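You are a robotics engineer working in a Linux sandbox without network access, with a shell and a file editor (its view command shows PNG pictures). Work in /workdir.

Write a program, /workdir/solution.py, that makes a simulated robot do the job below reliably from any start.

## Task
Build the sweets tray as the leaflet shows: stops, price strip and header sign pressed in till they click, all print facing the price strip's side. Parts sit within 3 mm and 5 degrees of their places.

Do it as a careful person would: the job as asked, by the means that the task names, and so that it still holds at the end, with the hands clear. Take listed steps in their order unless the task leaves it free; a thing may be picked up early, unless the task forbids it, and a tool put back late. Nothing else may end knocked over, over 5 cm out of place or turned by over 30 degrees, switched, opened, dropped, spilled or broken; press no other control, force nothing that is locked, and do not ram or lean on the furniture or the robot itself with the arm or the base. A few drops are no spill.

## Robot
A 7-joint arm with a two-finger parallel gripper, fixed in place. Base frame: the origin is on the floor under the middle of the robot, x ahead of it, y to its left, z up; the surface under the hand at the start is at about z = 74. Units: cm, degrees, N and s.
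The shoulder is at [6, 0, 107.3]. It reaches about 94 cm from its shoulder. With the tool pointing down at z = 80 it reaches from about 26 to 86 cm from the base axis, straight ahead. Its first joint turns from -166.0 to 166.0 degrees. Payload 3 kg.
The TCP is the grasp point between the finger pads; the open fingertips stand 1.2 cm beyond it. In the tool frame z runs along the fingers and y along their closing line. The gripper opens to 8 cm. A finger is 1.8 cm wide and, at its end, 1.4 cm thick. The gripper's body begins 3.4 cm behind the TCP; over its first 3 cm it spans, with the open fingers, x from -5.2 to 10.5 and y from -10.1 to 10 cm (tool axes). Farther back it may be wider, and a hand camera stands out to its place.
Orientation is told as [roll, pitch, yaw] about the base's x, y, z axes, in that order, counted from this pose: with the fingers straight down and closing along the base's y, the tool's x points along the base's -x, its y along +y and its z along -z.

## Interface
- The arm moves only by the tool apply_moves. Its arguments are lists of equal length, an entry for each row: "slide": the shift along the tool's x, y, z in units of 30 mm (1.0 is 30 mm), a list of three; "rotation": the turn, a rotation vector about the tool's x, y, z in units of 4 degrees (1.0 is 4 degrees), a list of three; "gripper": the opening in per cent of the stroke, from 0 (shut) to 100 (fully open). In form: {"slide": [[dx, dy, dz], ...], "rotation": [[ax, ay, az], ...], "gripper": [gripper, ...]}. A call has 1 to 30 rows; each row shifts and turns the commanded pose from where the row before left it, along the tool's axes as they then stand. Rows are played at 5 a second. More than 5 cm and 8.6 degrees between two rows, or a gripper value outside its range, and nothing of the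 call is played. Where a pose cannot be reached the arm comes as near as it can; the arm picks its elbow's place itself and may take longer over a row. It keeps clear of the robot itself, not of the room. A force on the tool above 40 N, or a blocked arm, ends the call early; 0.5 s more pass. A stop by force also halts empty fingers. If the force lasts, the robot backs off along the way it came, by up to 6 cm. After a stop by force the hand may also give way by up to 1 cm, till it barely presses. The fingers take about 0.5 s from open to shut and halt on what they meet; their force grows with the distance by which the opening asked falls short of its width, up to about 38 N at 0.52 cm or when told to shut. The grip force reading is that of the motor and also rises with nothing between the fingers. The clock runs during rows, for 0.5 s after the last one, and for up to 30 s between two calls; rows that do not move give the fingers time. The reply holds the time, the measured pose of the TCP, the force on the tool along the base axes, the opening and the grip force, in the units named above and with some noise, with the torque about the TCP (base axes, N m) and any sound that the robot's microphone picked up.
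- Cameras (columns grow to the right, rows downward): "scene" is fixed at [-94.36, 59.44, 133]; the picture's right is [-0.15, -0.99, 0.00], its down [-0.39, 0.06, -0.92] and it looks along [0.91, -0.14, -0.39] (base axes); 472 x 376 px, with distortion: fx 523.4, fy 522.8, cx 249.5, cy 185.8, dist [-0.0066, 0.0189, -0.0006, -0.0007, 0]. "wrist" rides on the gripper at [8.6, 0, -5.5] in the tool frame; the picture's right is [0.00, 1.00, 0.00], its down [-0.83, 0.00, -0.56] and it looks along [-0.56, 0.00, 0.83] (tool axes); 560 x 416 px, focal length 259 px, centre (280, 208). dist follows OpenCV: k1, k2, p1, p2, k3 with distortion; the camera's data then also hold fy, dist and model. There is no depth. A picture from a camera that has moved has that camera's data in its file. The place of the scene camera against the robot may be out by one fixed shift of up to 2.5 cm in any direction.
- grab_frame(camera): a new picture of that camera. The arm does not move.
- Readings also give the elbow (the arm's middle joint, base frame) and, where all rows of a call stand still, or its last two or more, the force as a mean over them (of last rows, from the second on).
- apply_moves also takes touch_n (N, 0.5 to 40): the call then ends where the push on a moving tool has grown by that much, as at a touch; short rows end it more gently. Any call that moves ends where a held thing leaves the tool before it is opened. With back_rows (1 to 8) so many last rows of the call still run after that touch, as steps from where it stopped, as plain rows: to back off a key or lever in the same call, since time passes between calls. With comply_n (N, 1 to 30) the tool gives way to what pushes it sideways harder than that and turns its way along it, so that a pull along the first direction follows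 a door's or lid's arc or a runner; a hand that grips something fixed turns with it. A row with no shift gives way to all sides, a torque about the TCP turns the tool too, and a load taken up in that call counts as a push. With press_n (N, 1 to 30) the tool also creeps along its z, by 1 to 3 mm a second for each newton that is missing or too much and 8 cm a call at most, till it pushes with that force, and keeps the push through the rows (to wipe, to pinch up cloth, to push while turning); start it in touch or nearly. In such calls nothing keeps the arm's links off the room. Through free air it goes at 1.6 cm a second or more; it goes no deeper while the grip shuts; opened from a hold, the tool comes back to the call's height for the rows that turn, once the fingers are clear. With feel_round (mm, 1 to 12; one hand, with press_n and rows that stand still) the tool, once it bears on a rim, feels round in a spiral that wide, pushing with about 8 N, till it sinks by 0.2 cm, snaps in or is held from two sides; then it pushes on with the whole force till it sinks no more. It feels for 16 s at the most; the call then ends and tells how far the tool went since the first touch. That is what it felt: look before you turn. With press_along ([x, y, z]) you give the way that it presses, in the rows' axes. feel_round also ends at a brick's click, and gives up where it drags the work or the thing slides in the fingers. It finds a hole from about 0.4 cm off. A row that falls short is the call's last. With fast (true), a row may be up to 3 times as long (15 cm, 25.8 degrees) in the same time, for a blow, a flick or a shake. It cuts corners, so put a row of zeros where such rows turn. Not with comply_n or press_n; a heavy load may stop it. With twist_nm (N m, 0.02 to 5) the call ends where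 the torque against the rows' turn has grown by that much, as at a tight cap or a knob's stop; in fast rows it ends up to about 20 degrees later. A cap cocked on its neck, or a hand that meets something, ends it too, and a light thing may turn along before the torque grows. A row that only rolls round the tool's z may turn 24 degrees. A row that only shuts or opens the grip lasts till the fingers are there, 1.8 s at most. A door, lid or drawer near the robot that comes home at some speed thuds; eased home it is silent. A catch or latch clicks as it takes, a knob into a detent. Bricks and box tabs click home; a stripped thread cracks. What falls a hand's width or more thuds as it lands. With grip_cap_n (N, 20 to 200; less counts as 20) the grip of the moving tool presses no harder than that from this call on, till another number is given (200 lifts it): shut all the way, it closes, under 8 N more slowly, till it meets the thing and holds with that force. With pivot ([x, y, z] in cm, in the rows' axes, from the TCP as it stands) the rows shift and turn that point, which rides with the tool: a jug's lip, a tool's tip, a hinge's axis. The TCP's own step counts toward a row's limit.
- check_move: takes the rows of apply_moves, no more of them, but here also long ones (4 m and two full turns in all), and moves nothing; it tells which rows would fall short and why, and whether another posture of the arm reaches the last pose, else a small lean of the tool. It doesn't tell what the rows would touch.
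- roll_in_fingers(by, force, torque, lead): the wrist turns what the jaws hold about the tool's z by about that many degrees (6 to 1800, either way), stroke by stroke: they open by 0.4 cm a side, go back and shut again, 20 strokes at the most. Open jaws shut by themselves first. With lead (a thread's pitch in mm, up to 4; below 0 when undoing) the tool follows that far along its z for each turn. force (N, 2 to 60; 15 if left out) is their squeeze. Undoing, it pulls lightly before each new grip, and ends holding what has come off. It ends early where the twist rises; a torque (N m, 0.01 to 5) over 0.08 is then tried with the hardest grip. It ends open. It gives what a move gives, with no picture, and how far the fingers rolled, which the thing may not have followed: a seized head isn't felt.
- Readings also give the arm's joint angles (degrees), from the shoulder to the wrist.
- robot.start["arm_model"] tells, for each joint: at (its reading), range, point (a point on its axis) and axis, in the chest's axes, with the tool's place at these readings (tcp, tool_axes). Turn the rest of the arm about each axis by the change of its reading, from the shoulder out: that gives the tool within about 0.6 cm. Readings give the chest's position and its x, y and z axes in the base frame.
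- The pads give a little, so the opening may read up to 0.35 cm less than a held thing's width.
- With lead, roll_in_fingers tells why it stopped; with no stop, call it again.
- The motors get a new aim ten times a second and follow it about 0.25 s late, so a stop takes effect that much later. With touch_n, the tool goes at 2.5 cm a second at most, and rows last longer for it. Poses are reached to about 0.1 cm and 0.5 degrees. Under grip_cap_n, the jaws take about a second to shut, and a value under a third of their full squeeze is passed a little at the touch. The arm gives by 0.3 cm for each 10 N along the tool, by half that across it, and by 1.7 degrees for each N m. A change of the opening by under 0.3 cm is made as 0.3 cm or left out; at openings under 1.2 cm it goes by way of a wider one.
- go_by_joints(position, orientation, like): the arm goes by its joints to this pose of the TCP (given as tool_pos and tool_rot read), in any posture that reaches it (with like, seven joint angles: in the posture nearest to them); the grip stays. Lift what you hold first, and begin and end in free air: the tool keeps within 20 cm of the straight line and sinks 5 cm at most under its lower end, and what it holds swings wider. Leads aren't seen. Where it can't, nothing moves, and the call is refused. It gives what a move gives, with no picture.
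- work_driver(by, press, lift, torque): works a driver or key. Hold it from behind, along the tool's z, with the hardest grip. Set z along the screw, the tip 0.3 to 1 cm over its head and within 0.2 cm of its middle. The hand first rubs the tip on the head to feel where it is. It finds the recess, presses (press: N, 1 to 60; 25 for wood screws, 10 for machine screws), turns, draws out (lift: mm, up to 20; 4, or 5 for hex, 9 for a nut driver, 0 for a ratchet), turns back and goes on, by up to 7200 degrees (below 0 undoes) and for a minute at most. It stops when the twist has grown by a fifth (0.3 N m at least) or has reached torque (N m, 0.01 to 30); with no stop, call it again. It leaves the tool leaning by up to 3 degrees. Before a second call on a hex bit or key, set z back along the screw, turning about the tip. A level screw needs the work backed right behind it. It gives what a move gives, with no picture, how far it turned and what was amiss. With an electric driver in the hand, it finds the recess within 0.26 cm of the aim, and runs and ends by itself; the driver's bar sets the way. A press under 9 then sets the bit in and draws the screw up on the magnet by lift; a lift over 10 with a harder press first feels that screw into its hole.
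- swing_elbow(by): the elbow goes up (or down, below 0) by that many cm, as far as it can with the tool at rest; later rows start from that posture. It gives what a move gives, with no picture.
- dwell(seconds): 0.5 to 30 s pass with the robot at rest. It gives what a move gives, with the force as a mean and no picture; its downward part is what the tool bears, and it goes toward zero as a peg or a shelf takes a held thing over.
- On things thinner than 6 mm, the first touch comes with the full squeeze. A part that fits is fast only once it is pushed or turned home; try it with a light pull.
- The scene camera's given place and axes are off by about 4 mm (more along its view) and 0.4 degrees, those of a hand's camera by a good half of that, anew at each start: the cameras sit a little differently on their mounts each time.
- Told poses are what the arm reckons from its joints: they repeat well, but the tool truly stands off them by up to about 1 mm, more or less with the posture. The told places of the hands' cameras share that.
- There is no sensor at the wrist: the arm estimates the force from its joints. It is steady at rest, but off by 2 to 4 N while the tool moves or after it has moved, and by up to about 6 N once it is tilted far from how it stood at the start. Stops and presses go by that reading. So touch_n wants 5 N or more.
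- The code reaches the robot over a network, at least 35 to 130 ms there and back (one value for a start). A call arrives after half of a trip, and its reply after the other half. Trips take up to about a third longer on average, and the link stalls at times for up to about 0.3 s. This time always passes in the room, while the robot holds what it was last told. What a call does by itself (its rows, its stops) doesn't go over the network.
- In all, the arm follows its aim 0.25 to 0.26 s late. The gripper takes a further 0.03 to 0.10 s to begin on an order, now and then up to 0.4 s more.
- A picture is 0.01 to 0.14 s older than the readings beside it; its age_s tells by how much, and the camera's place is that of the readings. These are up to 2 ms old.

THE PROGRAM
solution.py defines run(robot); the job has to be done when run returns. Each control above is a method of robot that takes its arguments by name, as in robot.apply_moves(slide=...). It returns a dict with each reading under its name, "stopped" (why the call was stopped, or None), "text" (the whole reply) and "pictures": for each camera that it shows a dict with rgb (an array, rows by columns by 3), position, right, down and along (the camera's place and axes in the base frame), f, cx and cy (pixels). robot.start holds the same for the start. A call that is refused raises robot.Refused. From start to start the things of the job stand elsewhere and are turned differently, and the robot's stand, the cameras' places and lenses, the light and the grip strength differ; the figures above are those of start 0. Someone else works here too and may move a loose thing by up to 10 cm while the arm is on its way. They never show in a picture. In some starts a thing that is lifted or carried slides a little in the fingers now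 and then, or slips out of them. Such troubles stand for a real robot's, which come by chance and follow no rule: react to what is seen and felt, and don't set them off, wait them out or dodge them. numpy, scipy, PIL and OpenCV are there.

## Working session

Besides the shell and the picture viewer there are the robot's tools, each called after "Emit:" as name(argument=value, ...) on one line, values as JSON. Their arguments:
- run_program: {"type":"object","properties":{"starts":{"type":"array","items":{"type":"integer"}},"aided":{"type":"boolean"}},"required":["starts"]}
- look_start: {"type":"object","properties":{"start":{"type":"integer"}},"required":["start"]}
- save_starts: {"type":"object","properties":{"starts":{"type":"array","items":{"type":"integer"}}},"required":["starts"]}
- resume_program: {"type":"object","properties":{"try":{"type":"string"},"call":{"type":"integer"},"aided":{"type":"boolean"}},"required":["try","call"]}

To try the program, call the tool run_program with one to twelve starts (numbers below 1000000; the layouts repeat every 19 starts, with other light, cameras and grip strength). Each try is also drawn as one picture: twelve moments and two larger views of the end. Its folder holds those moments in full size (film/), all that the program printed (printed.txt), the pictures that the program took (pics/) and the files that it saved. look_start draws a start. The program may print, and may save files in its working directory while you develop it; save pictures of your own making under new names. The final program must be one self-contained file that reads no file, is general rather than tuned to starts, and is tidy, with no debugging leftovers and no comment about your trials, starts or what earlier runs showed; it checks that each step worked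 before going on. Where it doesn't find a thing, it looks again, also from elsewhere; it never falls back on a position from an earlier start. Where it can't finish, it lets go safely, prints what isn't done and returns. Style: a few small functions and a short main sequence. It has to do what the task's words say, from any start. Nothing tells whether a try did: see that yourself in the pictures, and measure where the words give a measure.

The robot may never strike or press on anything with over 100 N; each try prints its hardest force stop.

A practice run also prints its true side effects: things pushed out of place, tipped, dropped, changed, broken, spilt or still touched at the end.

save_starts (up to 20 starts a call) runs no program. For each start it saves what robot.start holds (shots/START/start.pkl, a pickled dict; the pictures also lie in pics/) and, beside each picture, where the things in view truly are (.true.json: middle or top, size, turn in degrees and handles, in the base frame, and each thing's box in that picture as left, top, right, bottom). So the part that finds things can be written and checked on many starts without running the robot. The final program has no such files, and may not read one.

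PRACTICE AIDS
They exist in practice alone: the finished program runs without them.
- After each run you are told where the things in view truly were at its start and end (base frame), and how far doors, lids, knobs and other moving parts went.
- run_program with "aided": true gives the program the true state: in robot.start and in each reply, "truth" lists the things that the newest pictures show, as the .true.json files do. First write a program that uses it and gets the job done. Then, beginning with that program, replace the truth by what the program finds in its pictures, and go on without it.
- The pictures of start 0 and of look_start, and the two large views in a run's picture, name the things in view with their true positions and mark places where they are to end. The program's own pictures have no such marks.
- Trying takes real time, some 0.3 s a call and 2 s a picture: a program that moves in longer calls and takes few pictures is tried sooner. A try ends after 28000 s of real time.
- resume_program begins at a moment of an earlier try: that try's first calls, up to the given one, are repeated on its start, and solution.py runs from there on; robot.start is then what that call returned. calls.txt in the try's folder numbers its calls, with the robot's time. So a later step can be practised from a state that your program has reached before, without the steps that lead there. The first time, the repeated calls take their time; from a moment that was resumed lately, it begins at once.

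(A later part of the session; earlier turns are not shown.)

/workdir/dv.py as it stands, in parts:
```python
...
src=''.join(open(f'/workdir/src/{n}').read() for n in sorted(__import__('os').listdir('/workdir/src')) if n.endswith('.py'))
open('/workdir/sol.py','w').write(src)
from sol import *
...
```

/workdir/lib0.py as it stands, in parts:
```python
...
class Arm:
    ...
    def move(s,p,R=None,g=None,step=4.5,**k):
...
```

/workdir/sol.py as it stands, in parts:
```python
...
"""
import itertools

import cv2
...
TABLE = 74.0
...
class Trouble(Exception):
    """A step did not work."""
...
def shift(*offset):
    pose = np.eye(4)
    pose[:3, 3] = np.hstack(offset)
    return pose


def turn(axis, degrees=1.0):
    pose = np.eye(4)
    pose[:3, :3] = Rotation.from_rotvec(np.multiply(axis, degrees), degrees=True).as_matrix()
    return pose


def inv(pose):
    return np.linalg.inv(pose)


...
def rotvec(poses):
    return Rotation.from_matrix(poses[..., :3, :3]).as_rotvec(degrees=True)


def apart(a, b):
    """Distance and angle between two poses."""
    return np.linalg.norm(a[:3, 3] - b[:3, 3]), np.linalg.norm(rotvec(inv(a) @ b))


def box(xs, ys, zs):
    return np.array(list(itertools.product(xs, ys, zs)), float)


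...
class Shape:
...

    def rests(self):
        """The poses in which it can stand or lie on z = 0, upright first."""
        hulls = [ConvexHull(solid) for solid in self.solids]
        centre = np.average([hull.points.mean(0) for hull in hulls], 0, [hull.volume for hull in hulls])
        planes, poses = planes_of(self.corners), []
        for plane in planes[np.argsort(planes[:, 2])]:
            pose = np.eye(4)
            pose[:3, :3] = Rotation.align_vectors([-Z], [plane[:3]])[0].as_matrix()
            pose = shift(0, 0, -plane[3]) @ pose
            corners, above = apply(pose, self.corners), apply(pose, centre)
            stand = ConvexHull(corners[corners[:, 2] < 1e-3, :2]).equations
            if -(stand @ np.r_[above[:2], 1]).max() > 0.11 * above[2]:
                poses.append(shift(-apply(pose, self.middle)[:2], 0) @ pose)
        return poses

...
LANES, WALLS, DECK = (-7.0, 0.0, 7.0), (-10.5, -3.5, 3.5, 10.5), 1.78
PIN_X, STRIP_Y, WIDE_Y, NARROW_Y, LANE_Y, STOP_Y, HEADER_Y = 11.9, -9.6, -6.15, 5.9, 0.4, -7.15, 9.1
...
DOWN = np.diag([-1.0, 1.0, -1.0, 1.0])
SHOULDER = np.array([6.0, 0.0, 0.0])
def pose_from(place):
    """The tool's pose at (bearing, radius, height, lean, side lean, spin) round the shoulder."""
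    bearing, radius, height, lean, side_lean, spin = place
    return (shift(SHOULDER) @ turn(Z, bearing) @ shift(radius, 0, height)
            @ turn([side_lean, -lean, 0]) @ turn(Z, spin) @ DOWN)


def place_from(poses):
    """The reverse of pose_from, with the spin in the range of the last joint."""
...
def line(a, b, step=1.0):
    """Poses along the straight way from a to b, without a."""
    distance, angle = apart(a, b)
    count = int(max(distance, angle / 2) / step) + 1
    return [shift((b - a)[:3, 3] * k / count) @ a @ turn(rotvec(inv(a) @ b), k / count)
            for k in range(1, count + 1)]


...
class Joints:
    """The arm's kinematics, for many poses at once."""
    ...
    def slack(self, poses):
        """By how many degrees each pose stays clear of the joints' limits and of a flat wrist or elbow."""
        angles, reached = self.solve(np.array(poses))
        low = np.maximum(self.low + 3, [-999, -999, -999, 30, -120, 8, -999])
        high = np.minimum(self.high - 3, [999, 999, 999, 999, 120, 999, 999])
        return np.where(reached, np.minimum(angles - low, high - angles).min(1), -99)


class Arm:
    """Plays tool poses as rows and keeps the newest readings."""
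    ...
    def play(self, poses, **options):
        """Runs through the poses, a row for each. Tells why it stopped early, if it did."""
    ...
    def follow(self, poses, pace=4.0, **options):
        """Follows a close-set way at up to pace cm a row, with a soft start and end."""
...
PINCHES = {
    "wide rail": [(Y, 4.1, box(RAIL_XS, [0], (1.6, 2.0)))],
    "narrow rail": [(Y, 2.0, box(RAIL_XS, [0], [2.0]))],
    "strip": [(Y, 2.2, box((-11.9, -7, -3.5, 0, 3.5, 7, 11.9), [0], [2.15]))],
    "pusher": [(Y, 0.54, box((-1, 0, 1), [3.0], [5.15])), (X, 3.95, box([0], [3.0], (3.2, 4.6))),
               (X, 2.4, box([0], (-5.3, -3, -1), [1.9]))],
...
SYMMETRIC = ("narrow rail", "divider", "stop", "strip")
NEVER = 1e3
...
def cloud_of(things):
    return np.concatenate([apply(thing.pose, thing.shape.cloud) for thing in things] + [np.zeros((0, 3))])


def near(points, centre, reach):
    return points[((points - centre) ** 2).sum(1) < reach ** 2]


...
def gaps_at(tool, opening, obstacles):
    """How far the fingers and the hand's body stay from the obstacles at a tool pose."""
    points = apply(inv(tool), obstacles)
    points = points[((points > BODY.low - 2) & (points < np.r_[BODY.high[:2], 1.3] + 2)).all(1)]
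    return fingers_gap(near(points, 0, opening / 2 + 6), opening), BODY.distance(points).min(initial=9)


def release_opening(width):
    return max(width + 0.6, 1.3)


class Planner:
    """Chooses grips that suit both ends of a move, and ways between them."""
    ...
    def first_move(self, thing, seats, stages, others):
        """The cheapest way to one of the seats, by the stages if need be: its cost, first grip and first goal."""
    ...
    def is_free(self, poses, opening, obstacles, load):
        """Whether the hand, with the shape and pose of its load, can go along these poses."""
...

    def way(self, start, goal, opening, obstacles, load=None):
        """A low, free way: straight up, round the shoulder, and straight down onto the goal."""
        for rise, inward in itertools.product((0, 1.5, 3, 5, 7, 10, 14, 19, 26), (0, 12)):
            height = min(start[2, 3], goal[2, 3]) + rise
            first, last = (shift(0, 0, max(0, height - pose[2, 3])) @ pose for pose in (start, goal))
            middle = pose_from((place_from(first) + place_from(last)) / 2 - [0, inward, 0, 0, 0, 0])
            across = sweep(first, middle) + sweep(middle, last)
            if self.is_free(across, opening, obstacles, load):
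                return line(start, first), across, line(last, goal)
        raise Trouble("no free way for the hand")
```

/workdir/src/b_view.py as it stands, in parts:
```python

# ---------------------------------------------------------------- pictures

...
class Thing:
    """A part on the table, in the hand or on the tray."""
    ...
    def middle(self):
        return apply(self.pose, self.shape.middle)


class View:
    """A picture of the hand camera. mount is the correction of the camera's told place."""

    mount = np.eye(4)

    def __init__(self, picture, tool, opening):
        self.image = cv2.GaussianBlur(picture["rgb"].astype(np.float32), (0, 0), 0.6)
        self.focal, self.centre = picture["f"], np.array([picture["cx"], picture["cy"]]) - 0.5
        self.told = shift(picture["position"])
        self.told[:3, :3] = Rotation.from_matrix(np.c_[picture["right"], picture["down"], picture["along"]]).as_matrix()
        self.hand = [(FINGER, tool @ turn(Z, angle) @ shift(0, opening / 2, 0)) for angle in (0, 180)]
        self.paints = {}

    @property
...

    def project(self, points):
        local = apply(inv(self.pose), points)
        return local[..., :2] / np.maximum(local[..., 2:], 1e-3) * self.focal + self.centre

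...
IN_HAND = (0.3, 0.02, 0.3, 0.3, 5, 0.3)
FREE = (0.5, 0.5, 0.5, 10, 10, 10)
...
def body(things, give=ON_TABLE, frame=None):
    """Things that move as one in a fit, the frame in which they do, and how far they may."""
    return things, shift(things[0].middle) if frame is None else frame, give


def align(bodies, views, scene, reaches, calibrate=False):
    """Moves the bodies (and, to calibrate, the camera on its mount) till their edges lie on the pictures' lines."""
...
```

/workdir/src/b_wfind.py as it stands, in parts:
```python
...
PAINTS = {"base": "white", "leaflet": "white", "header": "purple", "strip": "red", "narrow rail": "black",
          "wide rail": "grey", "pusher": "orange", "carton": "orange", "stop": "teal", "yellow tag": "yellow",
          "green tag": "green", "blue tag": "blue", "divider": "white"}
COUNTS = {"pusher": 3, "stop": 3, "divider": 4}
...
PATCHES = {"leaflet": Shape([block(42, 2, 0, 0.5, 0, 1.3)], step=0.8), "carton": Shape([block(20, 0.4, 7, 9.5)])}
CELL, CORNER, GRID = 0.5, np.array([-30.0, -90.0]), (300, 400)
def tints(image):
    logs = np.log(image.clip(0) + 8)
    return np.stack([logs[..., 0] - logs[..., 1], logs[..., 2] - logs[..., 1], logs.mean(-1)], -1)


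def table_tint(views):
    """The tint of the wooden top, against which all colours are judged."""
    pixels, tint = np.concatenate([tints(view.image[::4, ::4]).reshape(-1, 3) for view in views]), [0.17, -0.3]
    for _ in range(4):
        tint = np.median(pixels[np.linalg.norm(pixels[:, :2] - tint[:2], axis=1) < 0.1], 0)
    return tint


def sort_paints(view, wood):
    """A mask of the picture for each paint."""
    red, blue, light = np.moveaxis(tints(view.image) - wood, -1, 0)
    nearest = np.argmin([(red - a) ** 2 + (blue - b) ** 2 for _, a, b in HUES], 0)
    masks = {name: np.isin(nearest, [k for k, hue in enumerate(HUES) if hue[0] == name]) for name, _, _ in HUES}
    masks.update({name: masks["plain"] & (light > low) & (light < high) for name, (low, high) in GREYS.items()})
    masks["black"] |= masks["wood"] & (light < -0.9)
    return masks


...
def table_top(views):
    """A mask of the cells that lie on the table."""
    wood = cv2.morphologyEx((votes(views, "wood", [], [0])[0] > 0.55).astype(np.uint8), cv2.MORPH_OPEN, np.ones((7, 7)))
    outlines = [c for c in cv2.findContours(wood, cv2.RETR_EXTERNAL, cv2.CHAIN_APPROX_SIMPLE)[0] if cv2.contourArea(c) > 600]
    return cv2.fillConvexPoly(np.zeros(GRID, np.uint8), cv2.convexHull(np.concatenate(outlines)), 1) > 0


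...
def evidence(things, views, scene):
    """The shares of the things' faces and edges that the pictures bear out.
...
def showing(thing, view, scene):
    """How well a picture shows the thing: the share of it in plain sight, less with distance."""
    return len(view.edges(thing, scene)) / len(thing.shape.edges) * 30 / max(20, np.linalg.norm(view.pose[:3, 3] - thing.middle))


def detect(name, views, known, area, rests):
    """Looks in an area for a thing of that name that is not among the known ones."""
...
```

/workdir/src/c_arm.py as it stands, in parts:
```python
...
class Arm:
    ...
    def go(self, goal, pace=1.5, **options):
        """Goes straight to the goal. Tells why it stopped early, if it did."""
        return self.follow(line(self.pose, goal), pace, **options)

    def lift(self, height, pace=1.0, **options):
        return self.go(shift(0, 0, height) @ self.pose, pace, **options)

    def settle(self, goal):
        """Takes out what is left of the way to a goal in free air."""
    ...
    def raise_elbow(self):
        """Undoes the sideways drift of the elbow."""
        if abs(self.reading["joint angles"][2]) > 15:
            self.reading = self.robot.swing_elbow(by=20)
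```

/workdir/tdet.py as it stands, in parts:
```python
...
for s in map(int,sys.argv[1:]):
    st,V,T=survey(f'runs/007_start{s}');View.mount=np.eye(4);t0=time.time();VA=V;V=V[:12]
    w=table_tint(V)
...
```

```bash
cd /workdir; python - <<'EOF'
p='src/a_geom.py'; s=open(p).read()
s=s.replace("import itertools\n","import functools\nimport itertools\n")
s=s.replace("    def rests(self):\n","    @functools.cached_property\n    def rests(self):\n")
open(p,'w').write(s)

p='src/b_view.py'; s=open(p).read()
s=s.replace("        self.paints = {}\n","")
s=s.replace("    mount = np.eye(4)\n","    mount, wood = np.eye(4), None\n")
s=s.replace('"""A picture of the hand camera. mount is the correction of the camera\'s told place."""','"""A picture of the hand camera. mount corrects the camera\'s told place; wood is the tint of the table."""')
s=s.replace("    def project(self, points):","""    @functools.cached_property
    def paints(self):
        return sort_paints(self.image, self.wood)

    def project(self, points):""")
open(p,'w').write(s)
p='src/b_wfind.py'; s=open(p).read()
s=s.replace("def sort_paints(view, wood):","def sort_paints(image, wood):").replace("tints(view.image) - wood","tints(image) - wood")
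open(p,'w').write(s)

p='src/d_plan.py'; s=open(p).read()
s=s.replace('"strip": [(Y, 2.2, box((-11.9, -7, -3.5, 0, 3.5, 7, 11.9), [0], [2.15]))],','"strip": [(Y, 2.2, box((-12.1, -7, -3.5, 0, 3.5, 7, 12.1), [0], (2.1, 2.35)))],')
s=s.replace('''    def way(self, start, goal, opening, obstacles, load=None):
        """A low, free way: straight up, round the shoulder, and straight down onto the goal."""
''','''    def way(self, start, goal, opening, obstacles, load=None):
        """A free way: straight up, round the shoulder, and straight down onto the goal. A load is kept low."""
''').replace("height = min(start[2, 3], goal[2, 3]) + rise","height = max(min(start[2, 3], goal[2, 3]), 0 if load else TABLE + 13) + rise")
s=s.replace("                return line(start, first), across, line(last, goal)","                return line(start, first), across, line(last, goal)")
open(p,'w').write(s)
EOF
cat > src/e_bench.py <<'EOF'

# ---------------------------------------------------------------- keeping track of the table

REACHES = (0.7, 0.5, 0.35, 0.25, 0.2, 0.15)


class Bench:
    """Knows where the things are, and keeps that up to date with the hand camera."""

    def __init__(self, robot):
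        self.arm, self.planner = Arm(robot), Planner(Joints(robot.start))
        self.lost = [Thing(name, None) for name in PAINTS for _ in range(COUNTS.get(name, 1))]
        self.base, self.loose, self.seats, self.table = self.lost[0], [], {}, None
        self.held, self.hold = None, None

    @property
    def tray(self):
        return [] if self.base in self.lost else [self.base, *self.seats]

    def things(self, *but):
        return [thing for thing in self.tray + self.loose if thing not in but]

    def travel(self, goal):
        load = self.held and (self.held.shape, self.hold)
        up, across, down = self.planner.way(self.arm.pose, goal, self.arm.opening, cloud_of(self.things()), load)
        log('travel', np.round(place_from(goal)), 'top', round(across[-1][2, 3] - TABLE, 1))  #dev
        for poses, pace in ((up, 2.0), (across, 3.0 if load else 4.5)):
            if self.arm.follow(poses, pace):
                raise Trouble("the arm was stopped on its way")
        self.arm.raise_elbow()
        if len(down) > 1 and self.arm.go(goal):
            raise Trouble("the arm was stopped on its way")
        self.arm.settle(goal)

    def snap(self):
        self.arm.play([self.arm.pose])
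        reply = self.arm.robot.grab_frame(camera="wrist")
        view = View(reply["pictures"]["wrist"], self.arm.pose, self.arm.width)
        keep(self, reply, view)  #dev
        return view

    def visit(self, places):
        """Takes a picture from each of the places (bearing, radius, height, spin) that the hand can get to."""
        views = []
        for bearing, radius, height, spin in places:
            goal = pose_from([bearing, radius, height, 0, 0, spin])
            if self.planner.is_free([goal], self.arm.opening, cloud_of(self.things()), None):
                self.travel(goal)
                views.append(self.snap())
                views[-1].hand += [(self.held.shape, self.arm.pose @ self.hold)] if self.held else []
        return views

    def overview(self, bearings):
        bearings = sorted(bearings, reverse=bool(place_from(self.arm.pose)[0] > np.mean(bearings)))
        return self.visit([(b, 36, 112, 0) for b in bearings] + [(b, 58, 110, 0) for b in bearings[::-1]])

    def circle(self, point, height):
        bearing, radius = place_from(shift(point) @ DOWN)[:2]
        return self.visit([(bearing, np.clip(radius - 4, 38, 68), height, spin) for spin in (-80, 0, 80, 170)])

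    def find(self, views, tumbled):
        """Looks for the lost things in the pictures."""
        radius = np.hypot(*(np.indices(GRID) * CELL + (CORNER - SHOULDER[:2])[:, None, None]))
        for thing in sorted(self.lost, key=lambda thing: list(PAINTS).index(thing.name)):
            rests = [np.eye(4)]
            if thing.kind in PINCHES and (tumbled or thing.kind == "stop"):
                rests += [rest for rest in thing.shape.rests[1:] if tumbled or rest[2, 1] > 0.9]
            found = detect(thing.name, views, self.things(), self.table & ((radius < 100) | (thing.name == "carton")), rests)
            log('find', thing.name, found and told(found))  #dev
            if found:
                self.lost.remove(thing)
                thing.pose = found.pose
                if thing is not self.base:
                    self.loose.append(thing)
        for part, seat in self.seats.items():
            part.pose = self.base.pose @ seat

    def survey(self):
        """Finds all things and calibrates the camera on them."""
        views = self.overview(range(-40, 86, 25))
        View.wood = table_tint(views)
        self.table = table_top(views)
        self.find(views, tumbled=False)
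        if self.base not in self.lost:
            views += self.circle(self.base.middle, 96)
        parts = [body([thing]) for thing in self.things() if thing.name not in PATCHES]
        align(parts, views, self.things(), REACHES + REACHES[3:], calibrate=True)
        log('mount', View.mount[:3, 3], rotvec(View.mount))  #dev

    def track(self, views, *wanted):
        """Updates the things that show well in the pictures, and the wanted ones; those that are gone count as lost."""
        scene = self.things() + [self.held] * bool(self.held and len(views) == 1)
        for things in [self.tray] * bool(self.tray) + [[t] for t in self.loose if t.name not in PATCHES]:
            first, before = things[0], [thing.pose for thing in things]
            good = [view for view in views if first in wanted or showing(first, view, scene) > 0.25]
            if good:
                align([body(things)], good, scene, REACHES)
                paint, edges = evidence(things, good, scene)
                note(first, before[0], paint, edges, showing(first, good[0], scene), first in wanted)  #dev
                if paint < 0.55 or edges < 0.22:
                    for thing, pose in zip(things, before):
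                        thing.pose = pose
                    if paint < 0.4 or first in wanted:
                        self.lose(first)

    def lose(self, thing):
        log('LOST', thing.name)  #dev
        self.lost.append(thing)
        self.loose = [other for other in self.loose if other is not thing]

    def look(self, *wanted):
        """Takes a picture and updates what it shows, also how the held part sits in the hand."""
        view = self.snap()
        if self.held:
            self.held.pose = self.arm.pose @ self.hold
            align([body([self.held], IN_HAND, self.arm.pose)], [view], self.things(), REACHES)
            log('  in hand', offset(self.arm.pose @ self.hold, self.held.pose, self.arm.pose), np.array(evidence([self.held], [view], self.things())))  #dev
            self.hold = inv(self.arm.pose) @ self.held.pose
        self.track([view], *wanted)
        for thing in wanted:
            if thing in self.lost:
                raise Trouble(f"the {thing.name} is not where it was")
        return view

    def search(self):
        """Looks for the lost parts: round the place where each was last, then all over the table."""
        for wide in (False, True):
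            lost = [thing for thing in self.lost if thing.name not in PATCHES]
            for thing in lost[:1] if wide else lost:
                if thing in self.lost and (wide or thing.pose is not None):
                    views = self.overview(range(-78, 123, 25)) if wide else self.circle(thing.middle, 102)
                    self.track(views)
                    self.find(views, tumbled=True)

    def stages(self, thing):
        """Poses at free spots of the table in which the part could be set down for a new grip."""
        free = self.table.astype(np.uint8)
        inside = cv2.distanceTransform(free, cv2.DIST_L2, 3) * CELL
        free[:] = 1
        free[tuple(((cloud_of(self.things(thing))[:, :2] - CORNER) / CELL).astype(int).clip(0, np.array(GRID) - 1).T)] = 0
        room = np.minimum(cv2.distanceTransform(free, cv2.DIST_L2, 3) * CELL, 2 * (inside - 2)) - thing.shape.radius
        points = np.moveaxis(np.indices(GRID), 0, -1) * CELL + CORNER
        radius = np.linalg.norm(points - SHOULDER[:2], axis=-1)
        merit = np.minimum(room, 11) - 0.3 * np.maximum(np.abs(radius - 58) - 10, 0) - 0.06 * np.linalg.norm(points - thing.middle[:2], axis=-1)
        merit[(room < 1.5) | (np.abs(radius - 56) > 18)] = -NEVER
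        poses = []
        for _ in range(2):
            if merit.max() > -NEVER:
                spot = points[np.unravel_index(merit.argmax(), GRID)]
                merit[np.linalg.norm(points - spot, axis=-1) < 20] = -NEVER
                rests = thing.shape.rests if thing.kind in ("stop", "tag") else thing.shape.rests[:1]
                poses += [shift(spot, TABLE) @ turn(Z, yaw) @ rest for yaw in range(0, 360, 45)
                          for rest in rests if rest[2, 2] > 0.9 or abs(rest[2, 1]) > 0.9]
        return poses
EOF
cat > src/f_skills.py <<'EOF'

# ---------------------------------------------------------------- handling the parts

STEPS = [
    [("wide rail", 0, WIDE_Y, 0), ("narrow rail", 0, NARROW_Y, 0)],
    [("pusher", x, LANE_Y, 0) for x in LANES],
    [("divider", x, LANE_Y, 0) for x in WALLS],
    [("stop", x, STOP_Y, 0.5) for x in LANES],
    [("strip", 0, STRIP_Y, 0)],
    [(f"{colour} tag", x, STRIP_Y, 0.6) for colour, x in zip(("yellow", "green", "blue"), LANES)],
    [("header", 0, HEADER_Y, 0)],
]
CLICKING = ("stop", "strip", "header")
# The strip is let go on its pins, as the fingers find no room lower down.
LET_GO = {"strip": 0.9}
TOUCH = 7


def take(bench, thing, grip, width):
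    """Pinches a part and checks that it is held."""
    arm = bench.arm
    obstacles = near(cloud_of(bench.things(thing)), thing.middle, 40)
    openings = [width + extra for extra in (2.0, 1.4, 1.0) if gaps_at(thing.pose @ grip, width + extra, obstacles)[0] > 0.3]
    arm.opening = min(8.0, max(openings + [release_opening(width)]))
    bench.travel(shift(0, 0, 7) @ thing.pose @ grip)
    bench.look(thing)
    arm.settle(shift(0, 0, 7) @ thing.pose @ grip)
    if arm.go(thing.pose @ grip, 0.5, touch_n=TOUCH):
        raise Trouble(f"the hand met something on its way to the {thing.name}")
    bench.look(thing)
    arm.settle(thing.pose @ grip)
    arm.grip(0)
    log('  gripped', arm.width, width, arm.reading['grip_force'], arm.reading['contact_force'], offset(thing.pose @ grip, arm.pose, arm.pose))  #dev
    if not -0.45 < arm.width - width < 0.25 or arm.width < 0.05:
        raise Trouble(f"the fingers missed the {thing.name}")
    bench.loose.remove(thing)
    bench.held, bench.hold = thing, inv(grip)
    bench.look()  #dev
    if arm.lift(1.5, 0.4):
        raise Trouble(f"the {thing.name} did not come up")


def let_go(bench):
    """Opens the fingers a little and takes the hand away upwards."""
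    arm, thing = bench.arm, bench.held
    if thing:
        thing.pose, bench.held = arm.pose @ bench.hold, None
        bench.loose.append(thing)
    arm.grip(min(8.0, release_opening(arm.width + 0.1)))
    arm.lift(7)


def set_down(bench, pose):
    """Stands or lays the held part on the table."""
    thing = bench.held
    bench.travel(shift(0, 0, 2.5) @ pose @ inv(bench.hold))
    bench.look()
    bench.arm.settle(shift(0, 0, 2.5) @ pose @ inv(bench.hold))
    stop = bench.arm.go(pose @ inv(bench.hold), 0.25, touch_n=TOUCH)
    log('  set down', stop, bench.arm.reading['contact_force'])  #dev
    let_go(bench)
    thing.pose = pose
    bench.look(thing)


def press(arm):
    """Pushes straight down, harder each time, till there is a click."""
    clicks = arm.clicks
    for force in (22, 34):
        if arm.clicks == clicks:
            z = arm.pose[2, 3]  #dev
            stop = arm.lift(-0.4 - 0.03 * force, 0.1, touch_n=force)
            log('  press', force, round(arm.pose[2, 3] - z, 2), arm.reading['contact_force'], arm.reading['text'].split('\n')[12:])  #dev
    return arm.clicks > clicks


def insert(bench, seat):
    """Lowers the held part into its seat on the tray."""
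    arm, thing = bench.arm, bench.held

    def above(height):
        return shift(0, 0, height) @ bench.base.pose @ seat @ inv(bench.hold)

    clear = max(3.5, cloud_of(bench.tray)[:, 2].max() + 1.5 - TABLE - seat[2, 3])
    bench.travel(above(clear))
    bench.look(bench.base)
    arm.settle(above(clear))
    if arm.go(above(2.1), 0.5, touch_n=TOUCH):
        raise Trouble(f"the {thing.name} met something above its seat")
    for nudge in ([0, 0], [0.12, 0], [-0.12, 0], [0, 0.12], [0, -0.12]):
        bench.look(bench.base)
        aside = shift(bench.base.pose[:3, :2] @ nudge)
        arm.settle(aside @ above(2.1))
        clicks = arm.clicks
        stop = arm.go(aside @ above(LET_GO.get(thing.kind, -0.05)), 0.2, touch_n=TOUCH)
        left = (arm.pose - above(LET_GO.get(thing.kind, 0)))[2, 3]
        log('  inserted', nudge, 'left', round(left, 2), bool(stop), arm.reading['contact_force'], arm.reading['text'].split('\n')[12:])  #dev
        if left < (0.75 if thing.kind in CLICKING else 0.2):
            return arm.clicks > clicks
        arm.go(above(2.1), 0.5)
    raise Trouble(f"the {thing.name} does not go into its seat")


def press_strip(bench):
    """Presses the strip home with the shut fingertips."""
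    arm = bench.arm
    arm.opening = 0
    for x in (0, -10, 10):
        pose = bench.base.pose @ shift(x, STRIP_Y, DECK + 1.78 + 1.22)
        pose = max((pose @ turn(Z, spin) @ DOWN for spin in (90, -90)), key=lambda p: bench.planner.joints.slack([p])[0])
        bench.travel(shift(0, 0, 5) @ pose)
        clicks = arm.clicks
        arm.go(pose, 0.3, touch_n=TOUCH)
        log('  strip top', round((arm.pose - pose)[2, 3], 2))  #dev
        done = arm.clicks > clicks or press(arm)
        arm.lift(6)
        if done:
            return True
    return False


def seat_part(bench, seat):
    arm, thing = bench.arm, bench.held
    clicked = insert(bench, seat)
    if thing.kind in ("stop", "header") and not clicked:
        clicked = press(arm)
    let_go(bench)
    bench.loose.remove(thing)
    bench.seats[thing] = seat
    thing.pose = bench.base.pose @ seat
    view = bench.look(bench.base)
    probe = Thing(thing.name, thing.pose)
    align([body([probe], FREE)], [view], bench.things(thing), REACHES)
    log('  seated', offset(thing.pose, probe.pose, thing.pose), np.array(evidence([probe], [view], bench.things(thing))), 'clicked', clicked)  #dev
    if thing.kind == "strip":
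        press_strip(bench)


def choose(bench, places):
    """The cheapest next move towards one of the open places: part, grip, goal, and the place if it leads there."""
    moves = []
    for staged in (False, True):
        for thing in bench.loose:
            for place in [place for place in places if place[0] == thing.name][:1]:
                seats = [shift(place[1], place[2], DECK + place[3]) @ turn(Z, angle)
                         for angle in ((0, 180) if thing.kind in SYMMETRIC else (0,))]
                goals = [shift(0, 0, LET_GO.get(thing.kind, 0)) @ bench.base.pose @ seat for seat in seats]
                cost, grip, goal = bench.planner.first_move(thing, goals, bench.stages(thing) if staged else [], bench.things(thing))
                seat = [seat for seat, pose in zip(seats, goals) if pose is goal]
                moves.append((cost, thing, grip, *((seat[0], place) if seat else (goal, None))))
        if moves and min(move[0] for move in moves) < (NEVER if staged else 7):
            return min(moves, key=lambda move: move[0])
    raise Trouble(f"no way to bring a {places[0][0]} to its seat")


def do_step(bench, places):
    failures = 0
    while places:
        try:
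            bench.search()
            cost, thing, index, goal, place = choose(bench, places)
            grips, widths, _ = bench.planner.grips[thing.kind]
            log('MOVE', thing.name, told(thing), 'cost', round(cost, 1), 'grip', grips[index][:3, 3], widths[index], place)  #dev
            take(bench, thing, grips[index], widths[index])
            if place:
                seat_part(bench, goal)
                places.remove(place)
            else:
                set_down(bench, goal)
        except Trouble as trouble:
            log('TROUBLE', trouble, bench.arm.reading['text'].split('\n')[12:])  #dev
            failures += 1
            let_go(bench)
            if failures > 2:
                raise


def run(robot):
    bench = Bench(robot)
    try:
        bench.survey()
        for places in STEPS:
            do_step(bench, list(places))
        bench.circle(bench.base.middle, 98)
    except Trouble as trouble:
        print("Not finished:", trouble)
EOF
cat > hooks.py <<'EOF'

import pickle, time
np.set_printoptions(precision=2, suppress=True, linewidth=200)
DEV = dict(n=0, bench=None, shots=[], truth=[], calls=0)
TN = {'display tray base': 'base', 'narrow notched rail': 'narrow rail', 'wide notched rail': 'wide rail', 'lane divider': 'divider', 'spring pusher': 'pusher', 'price tag': 'tag', 'front stop': 'stop', 'price strip': 'strip', 'header sign': 'header'}
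def log(*a):
    b = DEV['bench']
    print(f"[{b.arm.reading['t'] if b else 0:5.0f} p{DEV['n']}]", *a)
def offset(a, b, frame):
    d = inv(frame) @ b @ inv(a) @ frame
    return np.r_[d[:3, 3], rotvec(d)]
def told(t):
    return np.r_[t.middle, np.degrees(np.arctan2(t.pose[1, 0], t.pose[0, 0])), t.pose[2, :3]].round(1)
def keep(bench, reply, view):
    DEV['bench'] = bench; DEV['n'] += 1; DEV['truth'] = reply.get('truth', [])
    pic = dict(reply['pictures']['wrist'])
    pic['rgb'] = cv2.imencode('.png', pic['rgb'])[1]
    st = lambda ts: [(t.name, t.pose) for t in ts]
    with open('shots.pkl', 'ab') as f:
        pickle.dump(dict(n=DEV['n'], pic=pic, tool=bench.arm.pose, width=bench.arm.width, mount=View.mount, wood=View.wood, tray=st(bench.tray), loose=st(bench.loose), lost=st(bench.lost),
                     held=bench.held and (bench.held.name, bench.hold), truth=DEV['truth'], t=bench.arm.reading['t'], seats=list(bench.seats.values())), f)
def note(t, before, paint, edges, show, wanted):
    d = apart(before, t.pose)
    with open('track.txt', 'a') as f:
        print(DEV['n'], t.name.replace(' ', '_'), int(wanted), f'{show:.2f} {paint:.2f} {edges:.2f} {d[0]:.2f} {d[1]:.1f}', file=f)
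    if wanted or paint < .55 or edges < .22 or d[0] > .3:
        c = [u for u in DEV['truth'] if TN.get(u['name']) == t.kind and 'centre' in u]
        e = min((t.middle - u['centre'] for u in c), key=np.linalg.norm) if c else ''
        log('  see', t.name, f'show {show:.2f} paint {paint:.2f} edges {edges:.2f} moved {d[0]:.2f} {d[1]:.1f}', e)
_run = run
def run(robot):
    t = time.time()
    try:
        _run(robot)
    finally:
        log('real time', round(time.time() - t), 'cpu', round(time.process_time()))
EOF
cat > build.py <<'EOF'
import os,sys,re
src=''.join(open(f'/workdir/src/{n}').read() for n in sorted(os.listdir('/workdir/src')) if n.endswith('.py'))
if 'final' in sys.argv:
    src=''.join(l for l in src.splitlines(True) if not l.rstrip().endswith('#dev'))
else:
    src+=open('/workdir/hooks.py').read()
    for extra in sys.argv[1:]: src+=open(extra).read()
open('/workdir/solution.py','w').write(src)
compile(src,'solution.py','exec')
print(len(src.splitlines()),'lines')
EOF
sed -i "s#^open('/workdir/sol.py','w').write(src)#open('/workdir/sol.py','w').write(src+open('/workdir/hooks.py').read())#" dv.py
python build.py
cat > tfind.py <<'EOF'
from dv import *
import sol
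for s in map(int,sys.argv[1:]):
    st,V,T=survey(f'runs/007_start{s}');View.mount=np.eye(4);t0=time.time()
    class R: start=st
    b=Bench(R);View.wood=table_tint(V[:12]);b.table=table_top(V[:12]);b.find(V[:12],False)
    print(time.time()-t0)
    parts = [body([thing]) for thing in b.things() if thing.name not in PATCHES]
    align(parts, V, b.things(), REACHES + REACHES[3:], calibrate=True);print(View.mount[:3,3],time.time()-t0)
    for v in V[12:]:
        t0=time.time();b.track([v],b.base);print(time.time()-t0)
    for places in STEPS:
        places=list(places)
        while places:
            t0=time.time()
            try: cost,thing,i,goal,place=choose(b,places)
            except Trouble as e: print(e);break
            print(thing.name,round(cost,1),place,b.planner.grips[thing.kind][0][i][:3,3],round(time.time()-t0,1))
            if place: b.loose.remove(thing);b.seats[thing]=goal;thing.pose=b.base.pose@goal;places.remove(place)
            else: thing.pose=goal;print(told(thing))
EOF
export OMP_NUM_THREADS=1 OPENBLAS_NUM_THREADS=1; python tfind.py 8
```

```text
1223 lines
[    0 p0] find base [ 47.6  40.2  75.7 -45.1   0.    0.    1. ]
[    0 p0] find leaflet [ 62.4  62.5  88.3 -59.9   0.   -0.    1. ]
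[    0 p0] find header [ 76.8  32.4  79.2 -73.4  -0.    0.    1. ]
[    0 p0] find strip [ 13.   48.3  74.9 -44.9  -0.    0.    1. ]
[    0 p0] find narrow rail [ 35.8  29.3  74.8 -46.7  -0.    0.    1. ]
[    0 p0] find wide rail [ 30.9  26.1  74.8 -47.2  -0.   -0.    1. ]
[    0 p0] find pusher [68.8 24.3 76.9 80.8  0.  -0.   1. ]
[    0 p0] find pusher [ 74.4  -4.6  76.9 105.9  -0.   -0.    1. ]
[    0 p0] find pusher [85.   4.8 76.9 39.1  0.   0.   1. ]
[    0 p0] find carton [106.2  27.2  78.9 -52.8  -0.    0.    1. ]
[    0 p0] find stop [15.3 37.7 74.5 10.1 -0.   1.  -0.1]
[    0 p0] find stop [ 11.   58.   74.5 -83.2  -0.    1.   -0.1]
[    0 p0] find stop [31.8 73.2 74.5 59.1 -0.   1.  -0.1]
[    0 p0] find yellow tag [  59.1   10.6   75.8 -173.9   -0.     0.     1. ]
[    0 p0] find green tag [ 65.5  13.4  75.8 163.1  -0.   -0.    1. ]
[    0 p0] find blue tag [73.5  7.4 75.8 52.1  0.  -0.   1. ]
[    0 p0] find divider [ 6.9 47.4 77.1 55.6  0.   0.   1. ]
[    0 p0] find divider [ 27.2  50.3  77.1 103.7   0.    0.    1. ]
[    0 p0] find divider [15.6 79.  77.1 52.7  0.   0.   1. ]
[    0 p0] find divider [  15.6   62.8   77.1 -134.3   -0.     0.     1. ]
17.966439962387085
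[ 0.11 -0.06  0.16] 19.639306783676147
[    0 p0]   see base show 0.40 paint 1.00 edges 0.79 moved 0.01 0.0 
0.1402442455291748
[    0 p0]   see base show 0.56 paint 0.99 edges 0.88 moved 0.01 0.0 
0.09424138069152832
[    0 p0]   see base show 0.40 paint 1.00 edges 0.78 moved 0.04 0.0 
0.15824413299560547
[    0 p0]   see base show 0.27 paint 1.00 edges 0.93 moved 0.02 0.0 
0.13543248176574707
wide rail 7.3 ('wide rail', 0, -6.15, 0) [-2.2  0.   2. ] 0.7
narrow rail 9.3 ('narrow rail', 0, 5.9, 0) [-9.2  0.   2. ] 0.4
pusher 3.6 ('pusher', -7.0, 0.4, 0) [0.   3.   5.15] 0.3
pusher 3.6 ('pusher', 0.0, 0.4, 0) [0.   3.   5.15] 0.2
pusher 3.6 ('pusher', 7.0, 0.4, 0) [0.   3.   5.15] 0.1
divider 3.6 ('divider', -10.5, 0.4, 0) [0.  0.  4.2] 0.9
divider 3.6 ('divider', -3.5, 0.4, 0) [0.  0.  5.3] 0.9
divider 3.6 ('divider', 3.5, 0.4, 0) [0.  0.  5.3] 0.6
divider 4.3 ('divider', 10.5, 0.4, 0) [0.  0.  5.3] 0.2
stop 13.6 None [0.   1.33 3.2 ] 4.2
[29.  64.  76.3 90.   0.   0.   1. ]
stop 3.8 ('stop', -7.0, -7.15, 0.5) [0.  0.  3.6] 0.9
stop 18.1 None [0.   0.87 1.  ] 3.0
[18.5 65.  74.5 45.   0.   1.  -0.1]
stop 13.7 None [0.   1.33 3.2 ] 2.9
[18.5 65.  76.3 90.   0.   0.   1. ]
stop 3.8 ('stop', 0.0, -7.15, 0.5) [0.  0.  3.6] 0.7
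stop 20.7 None [0.   1.26 2.2 ] 1.4
[25.  58.5 74.5 90.   0.   1.  -0.1]
stop 13.6 None [0.   1.33 3.2 ] 1.5
[25.  58.5 76.3 45.   0.   0.   1. ]
stop 3.7 ('stop', 7.0, -7.15, 0.5) [0.  0.  3.6] 0.3
strip 11.5 ('strip', 0, -9.6, 0) [-12.1    0.     2.35] 1.7
blue tag 4.3 ('blue tag', 7.0, -9.6, 0.6) [0.  0.  3.2] 1.1
yellow tag 4.4 ('yellow tag', -7.0, -9.6, 0.6) [0.  0.  3.2] 0.8
green tag 4.7 ('green tag', 0.0, -9.6, 0.6) [0.  0.  3.2] 0.4
header 3.6 ('header', 0, 9.1, 0) [0.  0.  9.4] 0.1
```

Emit:
run_program(starts=[8,2], aided=true)

```text
start 8: the program ran to its end; ended at 773 s after 480 calls; force stops 0; side effects: none; picture: runs/009_start8/film.png
truly, at the start (base frame, cm): display tray base middle [47.2, 40.2, 75.5], turned -45.0 degrees; narrow notched rail middle [35.4, 29.2, 74.8], turned -47.0 degrees; wide notched rail middle [30.5, 26.1, 74.8], turned -47.0 degrees; lane divider middle [26.8, 50.1, 77.1], turned -76.0 degrees; lane divider middle [6.6, 47.2, 77.1], turned 56.0 degrees; lane divider middle [15.3, 78.4, 77.1], turned 54.0 degrees; lane divider middle [15.3, 62.5, 77.1], turned 47.0 degrees; spring pusher middle [84.5, 4.9, 76.9], turned 39.0 degrees; price tag middle [58.6, 10.6, 75.8], turned -174.0 degrees; spring pusher middle [68.3, 24.3, 76.9], turned 81.0 degrees; price tag middle [65.2, 13.5, 75.8], turned 163.0 degrees; spring pusher middle [73.9, -4.4, 76.9], turned 107.0 degrees; price tag middle [73.1, 7.5, 75.8], turned 54.0 degrees; front stop middle [10.8, 57.7, 74.5], turned -83.0 degrees; front stop middle [31.4, 72.8, 74.5], turned 59.0 degrees; front stop middle [15.0, 37.4, 74.5], turned 10.0 degrees
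truly, at the end (base frame, cm): display tray base middle [47.2, 40.2, 75.5], turned -45.0 degrees; narrow notched rail middle [51.4, 44.4, 76.6], turned -45.0 degrees; lane divider middle [26.8, 50.1, 77.1], turned -76.0 degrees; lane divider middle [6.6, 47.2, 77.1], turned 56.0 degrees; lane divider middle [15.3, 78.4, 77.1], turned 54.0 degrees; lane divider middle [40.2, 48.0, 78.9], turned -45.0 degrees; spring pusher middle [42.6, 45.4, 78.7], turned -45.0 degrees; spring pusher middle [52.5, 35.5, 78.7], turned -45.0 degrees; spring pusher middle [47.6, 40.5, 78.7], turned -45.0 degrees; front stop middle [10.8, 57.7, 74.5], turned -83.0 degrees; front stop middle [31.4, 72.8, 74.5], turned 59.0 degrees; front stop middle [15.0, 37.4, 74.5], turned 10.0 degrees; price strip middle [12.7, 48.1, 74.9], turned -45.0 degrees; header sign middle [76.1, 32.3, 79.2], turned -73.0 degrees
04 -0.01  1.97  0.03] [0.49 0.59]
[  621 p54]   see base show 0.16 paint 0.89 edges 0.85 moved 0.01 0.0 [0.13 0.04 0.26]
[  628 p54]   inserted [0, 0.12] left 1.7 True [-1.4, -1.6, -0.7] ["stopped in row 5: the force on the tool changed by as much as was asked; the commanded pose now lies on the row's line, as far along as the tool got"]
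[  630 p55]   in hand [-0.04 -0.02 -0.12  0.06 -3.32 -0.21] [0.47 0.54]
[  630 p55]   see base show 0.15 paint 0.89 edges 0.85 moved 0.03 0.0 [0.1  0.02 0.25]
[  636 p55]   inserted [0, -0.12] left 2.04 True [0.4, 0.6, 1.2] ["stopped in row 5: the force on the tool changed by as much as was asked; the commanded pose now lies on the row's line, as far along as the tool got"]
[  638 p55] TROUBLE the divider does not go into its seat ['chest axes: [[1.0, 0.0, 0.0], [0.0, 1.0, 0.0], [0.0, 0.0, 1.0]]']
[  643 p55] travel [ 83.  68. 102.  -0.   0. -80.] top 28.0
[  653 p56] travel [ 83.  68. 102.  -0.   0.   0.] top 28.0
[  664 p57] travel [ 83.  68. 102.  -0.   0.  80.] top 28.0
[  675 p58] travel [ 83.  68. 102.  -0.   0. 170.] top 28.0
[  688 p59]   see divider show 0.29 paint 0.80 edges 0.34 moved 0.41 1.1 [ 0.3  -0.22  2.1 ]
[  688 p59] find divider [  15.4   78.4   77.1 -125.6   -0.    -0.     1. ]
[  688 p59] MOVE divider [ 40.5  47.8  81.  -44.   -0.   -0.    1. ] cost 3.6 grip [0.  0.  4.2] 0.3 ('divider', -10.5, 0.4, 0)
[  688 p59] travel [54. 59. 89. -0.  0. -8.] top 15.1
[  705 p60]   see divider show 0.71 paint 0.57 edges 0.17 moved 0.50 1.2 [0.71 0.06 2.1 ]
[  705 p60] LOST divider
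[  705 p60] TROUBLE the divider is not where it was ['chest axes: [[1.0, 0.0, 0.0], [0.0, 1.0, 0.0], [0.0, 0.0, 1.0]]']
[  710 p60] travel [ 54.  55. 102.  -0.   0. -80.] top 28.0
[  720 p61] travel [ 54.  55. 102.  -0.   0.   0.] top 28.0
[  731 p62] travel [ 54.  55. 102.  -0.   0.  80.] top 28.0
[  742 p63] travel [ 54.  55. 102.  -0.   0. 170.] top 28.0
[  753 p64] find divider [  -4.3   55.3   77.1 -134.2    0.    -0.     1. ]
[  753 p64] MOVE divider [  -4.3   55.3   77.1 -134.2    0.    -0.     1. ] cost 3.6 grip [0.  0.  4.2] 0.3 ('divider', -10.5, 0.4, 0)
[  753 p64] travel [101.  56.  85.  -0.   0.  35.] top 13.0
[  768 p65]   see divider show 0.76 paint 0.26 edges 0.11 moved 0.61 0.1 [-10.95   7.51  -0.01]
[  768 p65] LOST divider
[  768 p65] TROUBLE the divider is not where it was ['chest axes: [[1.0, 0.0, 0.0], [0.0, 1.0, 0.0], [0.0, 0.0, 1.0]]']
Not finished: the divider is not where it was
[  773 p65] real time 769 cpu 37

start 2: the program ran to its end; ended at 870 s after 546 calls; force stops 0; side effects: none; picture: runs/009_start2/film.png
truly, at the start (base frame, cm): display tray base middle [50.8, 36.6, 75.5], turned -45.0 degrees; narrow notched rail middle [39.4, 24.9, 74.8], turned -45.0 degrees; wide notched rail middle [35.2, 20.8, 74.8], turned -46.0 degrees; lane divider middle [31.6, 69.5, 77.1], turned -20.0 degrees; lane divider middle [39.3, 54.0, 77.1], turned -30.0 degrees; lane divider middle [24.2, 51.4, 77.1], turned 118.0 degrees; lane divider middle [20.2, 60.6, 77.1], turned 167.0 degrees; spring pusher middle [56.5, 14.7, 76.9], turned -29.0 degrees; price tag middle [59.1, 2.9, 75.8], turned 58.0 degrees; spring pusher middle [67.6, 14.5, 76.9], turned -49.0 degrees; price tag middle [65.8, 2.5, 75.8], turned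 -146.0 degrees; spring pusher middle [76.3, 8.7, 76.9], turned -66.0 degrees; price tag middle [47.9, 8.5, 75.8], turned -178.0 degrees; front stop middle [33.3, 45.1, 74.5], turned 48.0 degrees; front stop middle [26.8, 38.7, 74.5], turned 57.0 degrees; front stop middle [13.9, 42.6, 74.5], turned 147.0 degrees
truly, at the end (base frame, cm): display tray base middle [50.8, 36.7, 75.5], turned -45.0 degrees; narrow notched rail middle [54.9, 40.9, 76.6], turned -45.0 degrees; wide notched rail middle [46.3, 32.3, 76.6], turned -45.0 degrees; lane divider middle [31.6, 69.5, 77.1], turned -20.0 degrees; lane divider middle [39.3, 54.0, 77.1], turned -30.0 degrees; lane divider middle [24.2, 51.4, 77.1], turned 118.0 degrees; lane divider middle [43.6, 44.4, 78.9], turned -45.0 degrees; spring pusher middle [46.0, 41.9, 78.7], turned -46.0 degrees; price tag middle [59.1, 2.9, 75.8], turned 58.0 degrees; spring pusher middle [55.9, 32.0, 78.7], turned -46.0 degrees; price tag middle [65.8, 2.5, 75.8], turned -146.0 degrees; spring pusher middle [51.0, 36.9, 78.7], turned -46.0 degrees; price tag middle [47.9, 8.5, 75.8], turned -178.0 degrees; front stop middle [33.3, 45.1, 74.5], turned 48.0 degrees; front stop middle [26.8, 38.7, 74.5], turned 57.0 degrees; front stop middle [13.9, 42.6, 74.5], turned 147.0 degrees
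the row's line, as far along as the tool got"]
[  769 p66]   in hand [ 0.03  0.02 -0.08 -0.07 -0.84 -0.22] [0.73 0.84]
[  769 p66]   see base show 0.18 paint 0.90 edges 0.88 moved 0.02 0.1 [-0.18  0.07  0.23]
[  776 p66]   inserted [0, 0.12] left 2.12 True [-1.2, -0.1, 1.2] ["stopped in row 4: the force on the tool changed by as much as was asked; the commanded pose now lies on the row's line, as far along as the tool got"]
[  778 p67]   in hand [-0.12 -0.01  0.05  0.08  0.54 -0.01] [0.62 0.87]
[  778 p67]   see base show 0.17 paint 0.90 edges 0.89 moved 0.02 0.0 [-0.16  0.08  0.23]
[  785 p67]   inserted [0, -0.12] left 1.93 True [0.8, 0.3, 0.4] ["stopped in row 5: the force on the tool changed by as much as was asked; the commanded pose now lies on the row's line, as far along as the tool got"]
[  787 p67] TROUBLE the divider does not go into its seat ['chest axes: [[1.0, 0.0, 0.0], [0.0, 1.0, 0.0], [0.0, 0.0, 1.0]]']
[  791 p67] MOVE divider [ 43.4  44.3  81.  -45.1   0.   -0.    1. ] cost 3.6 grip [0.  0.  4.2] 0.3 ('divider', -10.5, 0.4, 0)
[  791 p67] travel [50. 58. 89. -0. -0. -5.] top 15.1
[  802 p68]   see divider show 0.71 paint 0.71 edges 0.53 moved 0.17 1.0 [-0.33 -0.58  1.73]
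[  813 p69]   see divider show 0.55 paint 0.67 edges 0.41 moved 0.14 0.3 [-0.42 -0.69  1.73]
[  819 p69]   gripped 0.25 0.3 28.8 [2.1, -1.0, 0.7] [-0.09 -0.09  0.   -0.09  0.13  0.18]
[  820 p70]   in hand [  0.36   0.05   0.28  -0.06 -14.03   0.03] [0.72 0.71]
[  822 p70] travel [ 50.  59.  87. -14.   1.  -5.] top 13.5
[  832 p71]   in hand [-0.09  0.04  0.5  -0.06  1.55 -0.32] [0.91 0.63]
[  832 p71]   see base show 0.35 paint 0.91 edges 0.90 moved 0.02 0.0 [-0.17 -0.02  0.23]
[  840 p71] TROUBLE the divider met something above its seat ["stopped in row 13: the force on the tool changed by as much as was asked; the commanded pose now lies on the row's line, as far along as the tool got"]
[  845 p71] MOVE divider [ 43.5  44.3  81.6 -45.   -0.    0.    1. ] cost 3.6 grip [0.  0.  4.2] 0.3 ('divider', -10.5, 0.4, 0)
[  845 p71] travel [50. 58. 90.  0.  0. -5.] top 15.7
[  855 p72]   see divider show 0.71 paint 0.63 edges 0.47 moved 0.31 0.2 [-0.36 -0.28  2.67]
[  866 p73]   see divider show 0.48 paint 0.47 edges 0.56 moved 0.26 0.3 [-0.57 -0.44  2.66]
[  866 p73] LOST divider
[  866 p73] TROUBLE the divider is not where it was ['chest axes: [[1.0, 0.0, 0.0], [0.0, 1.0, 0.0], [0.0, 0.0, 1.0]]']
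Not finished: the divider is not where it was
[  870 p73] real time 916 cpu 38
```

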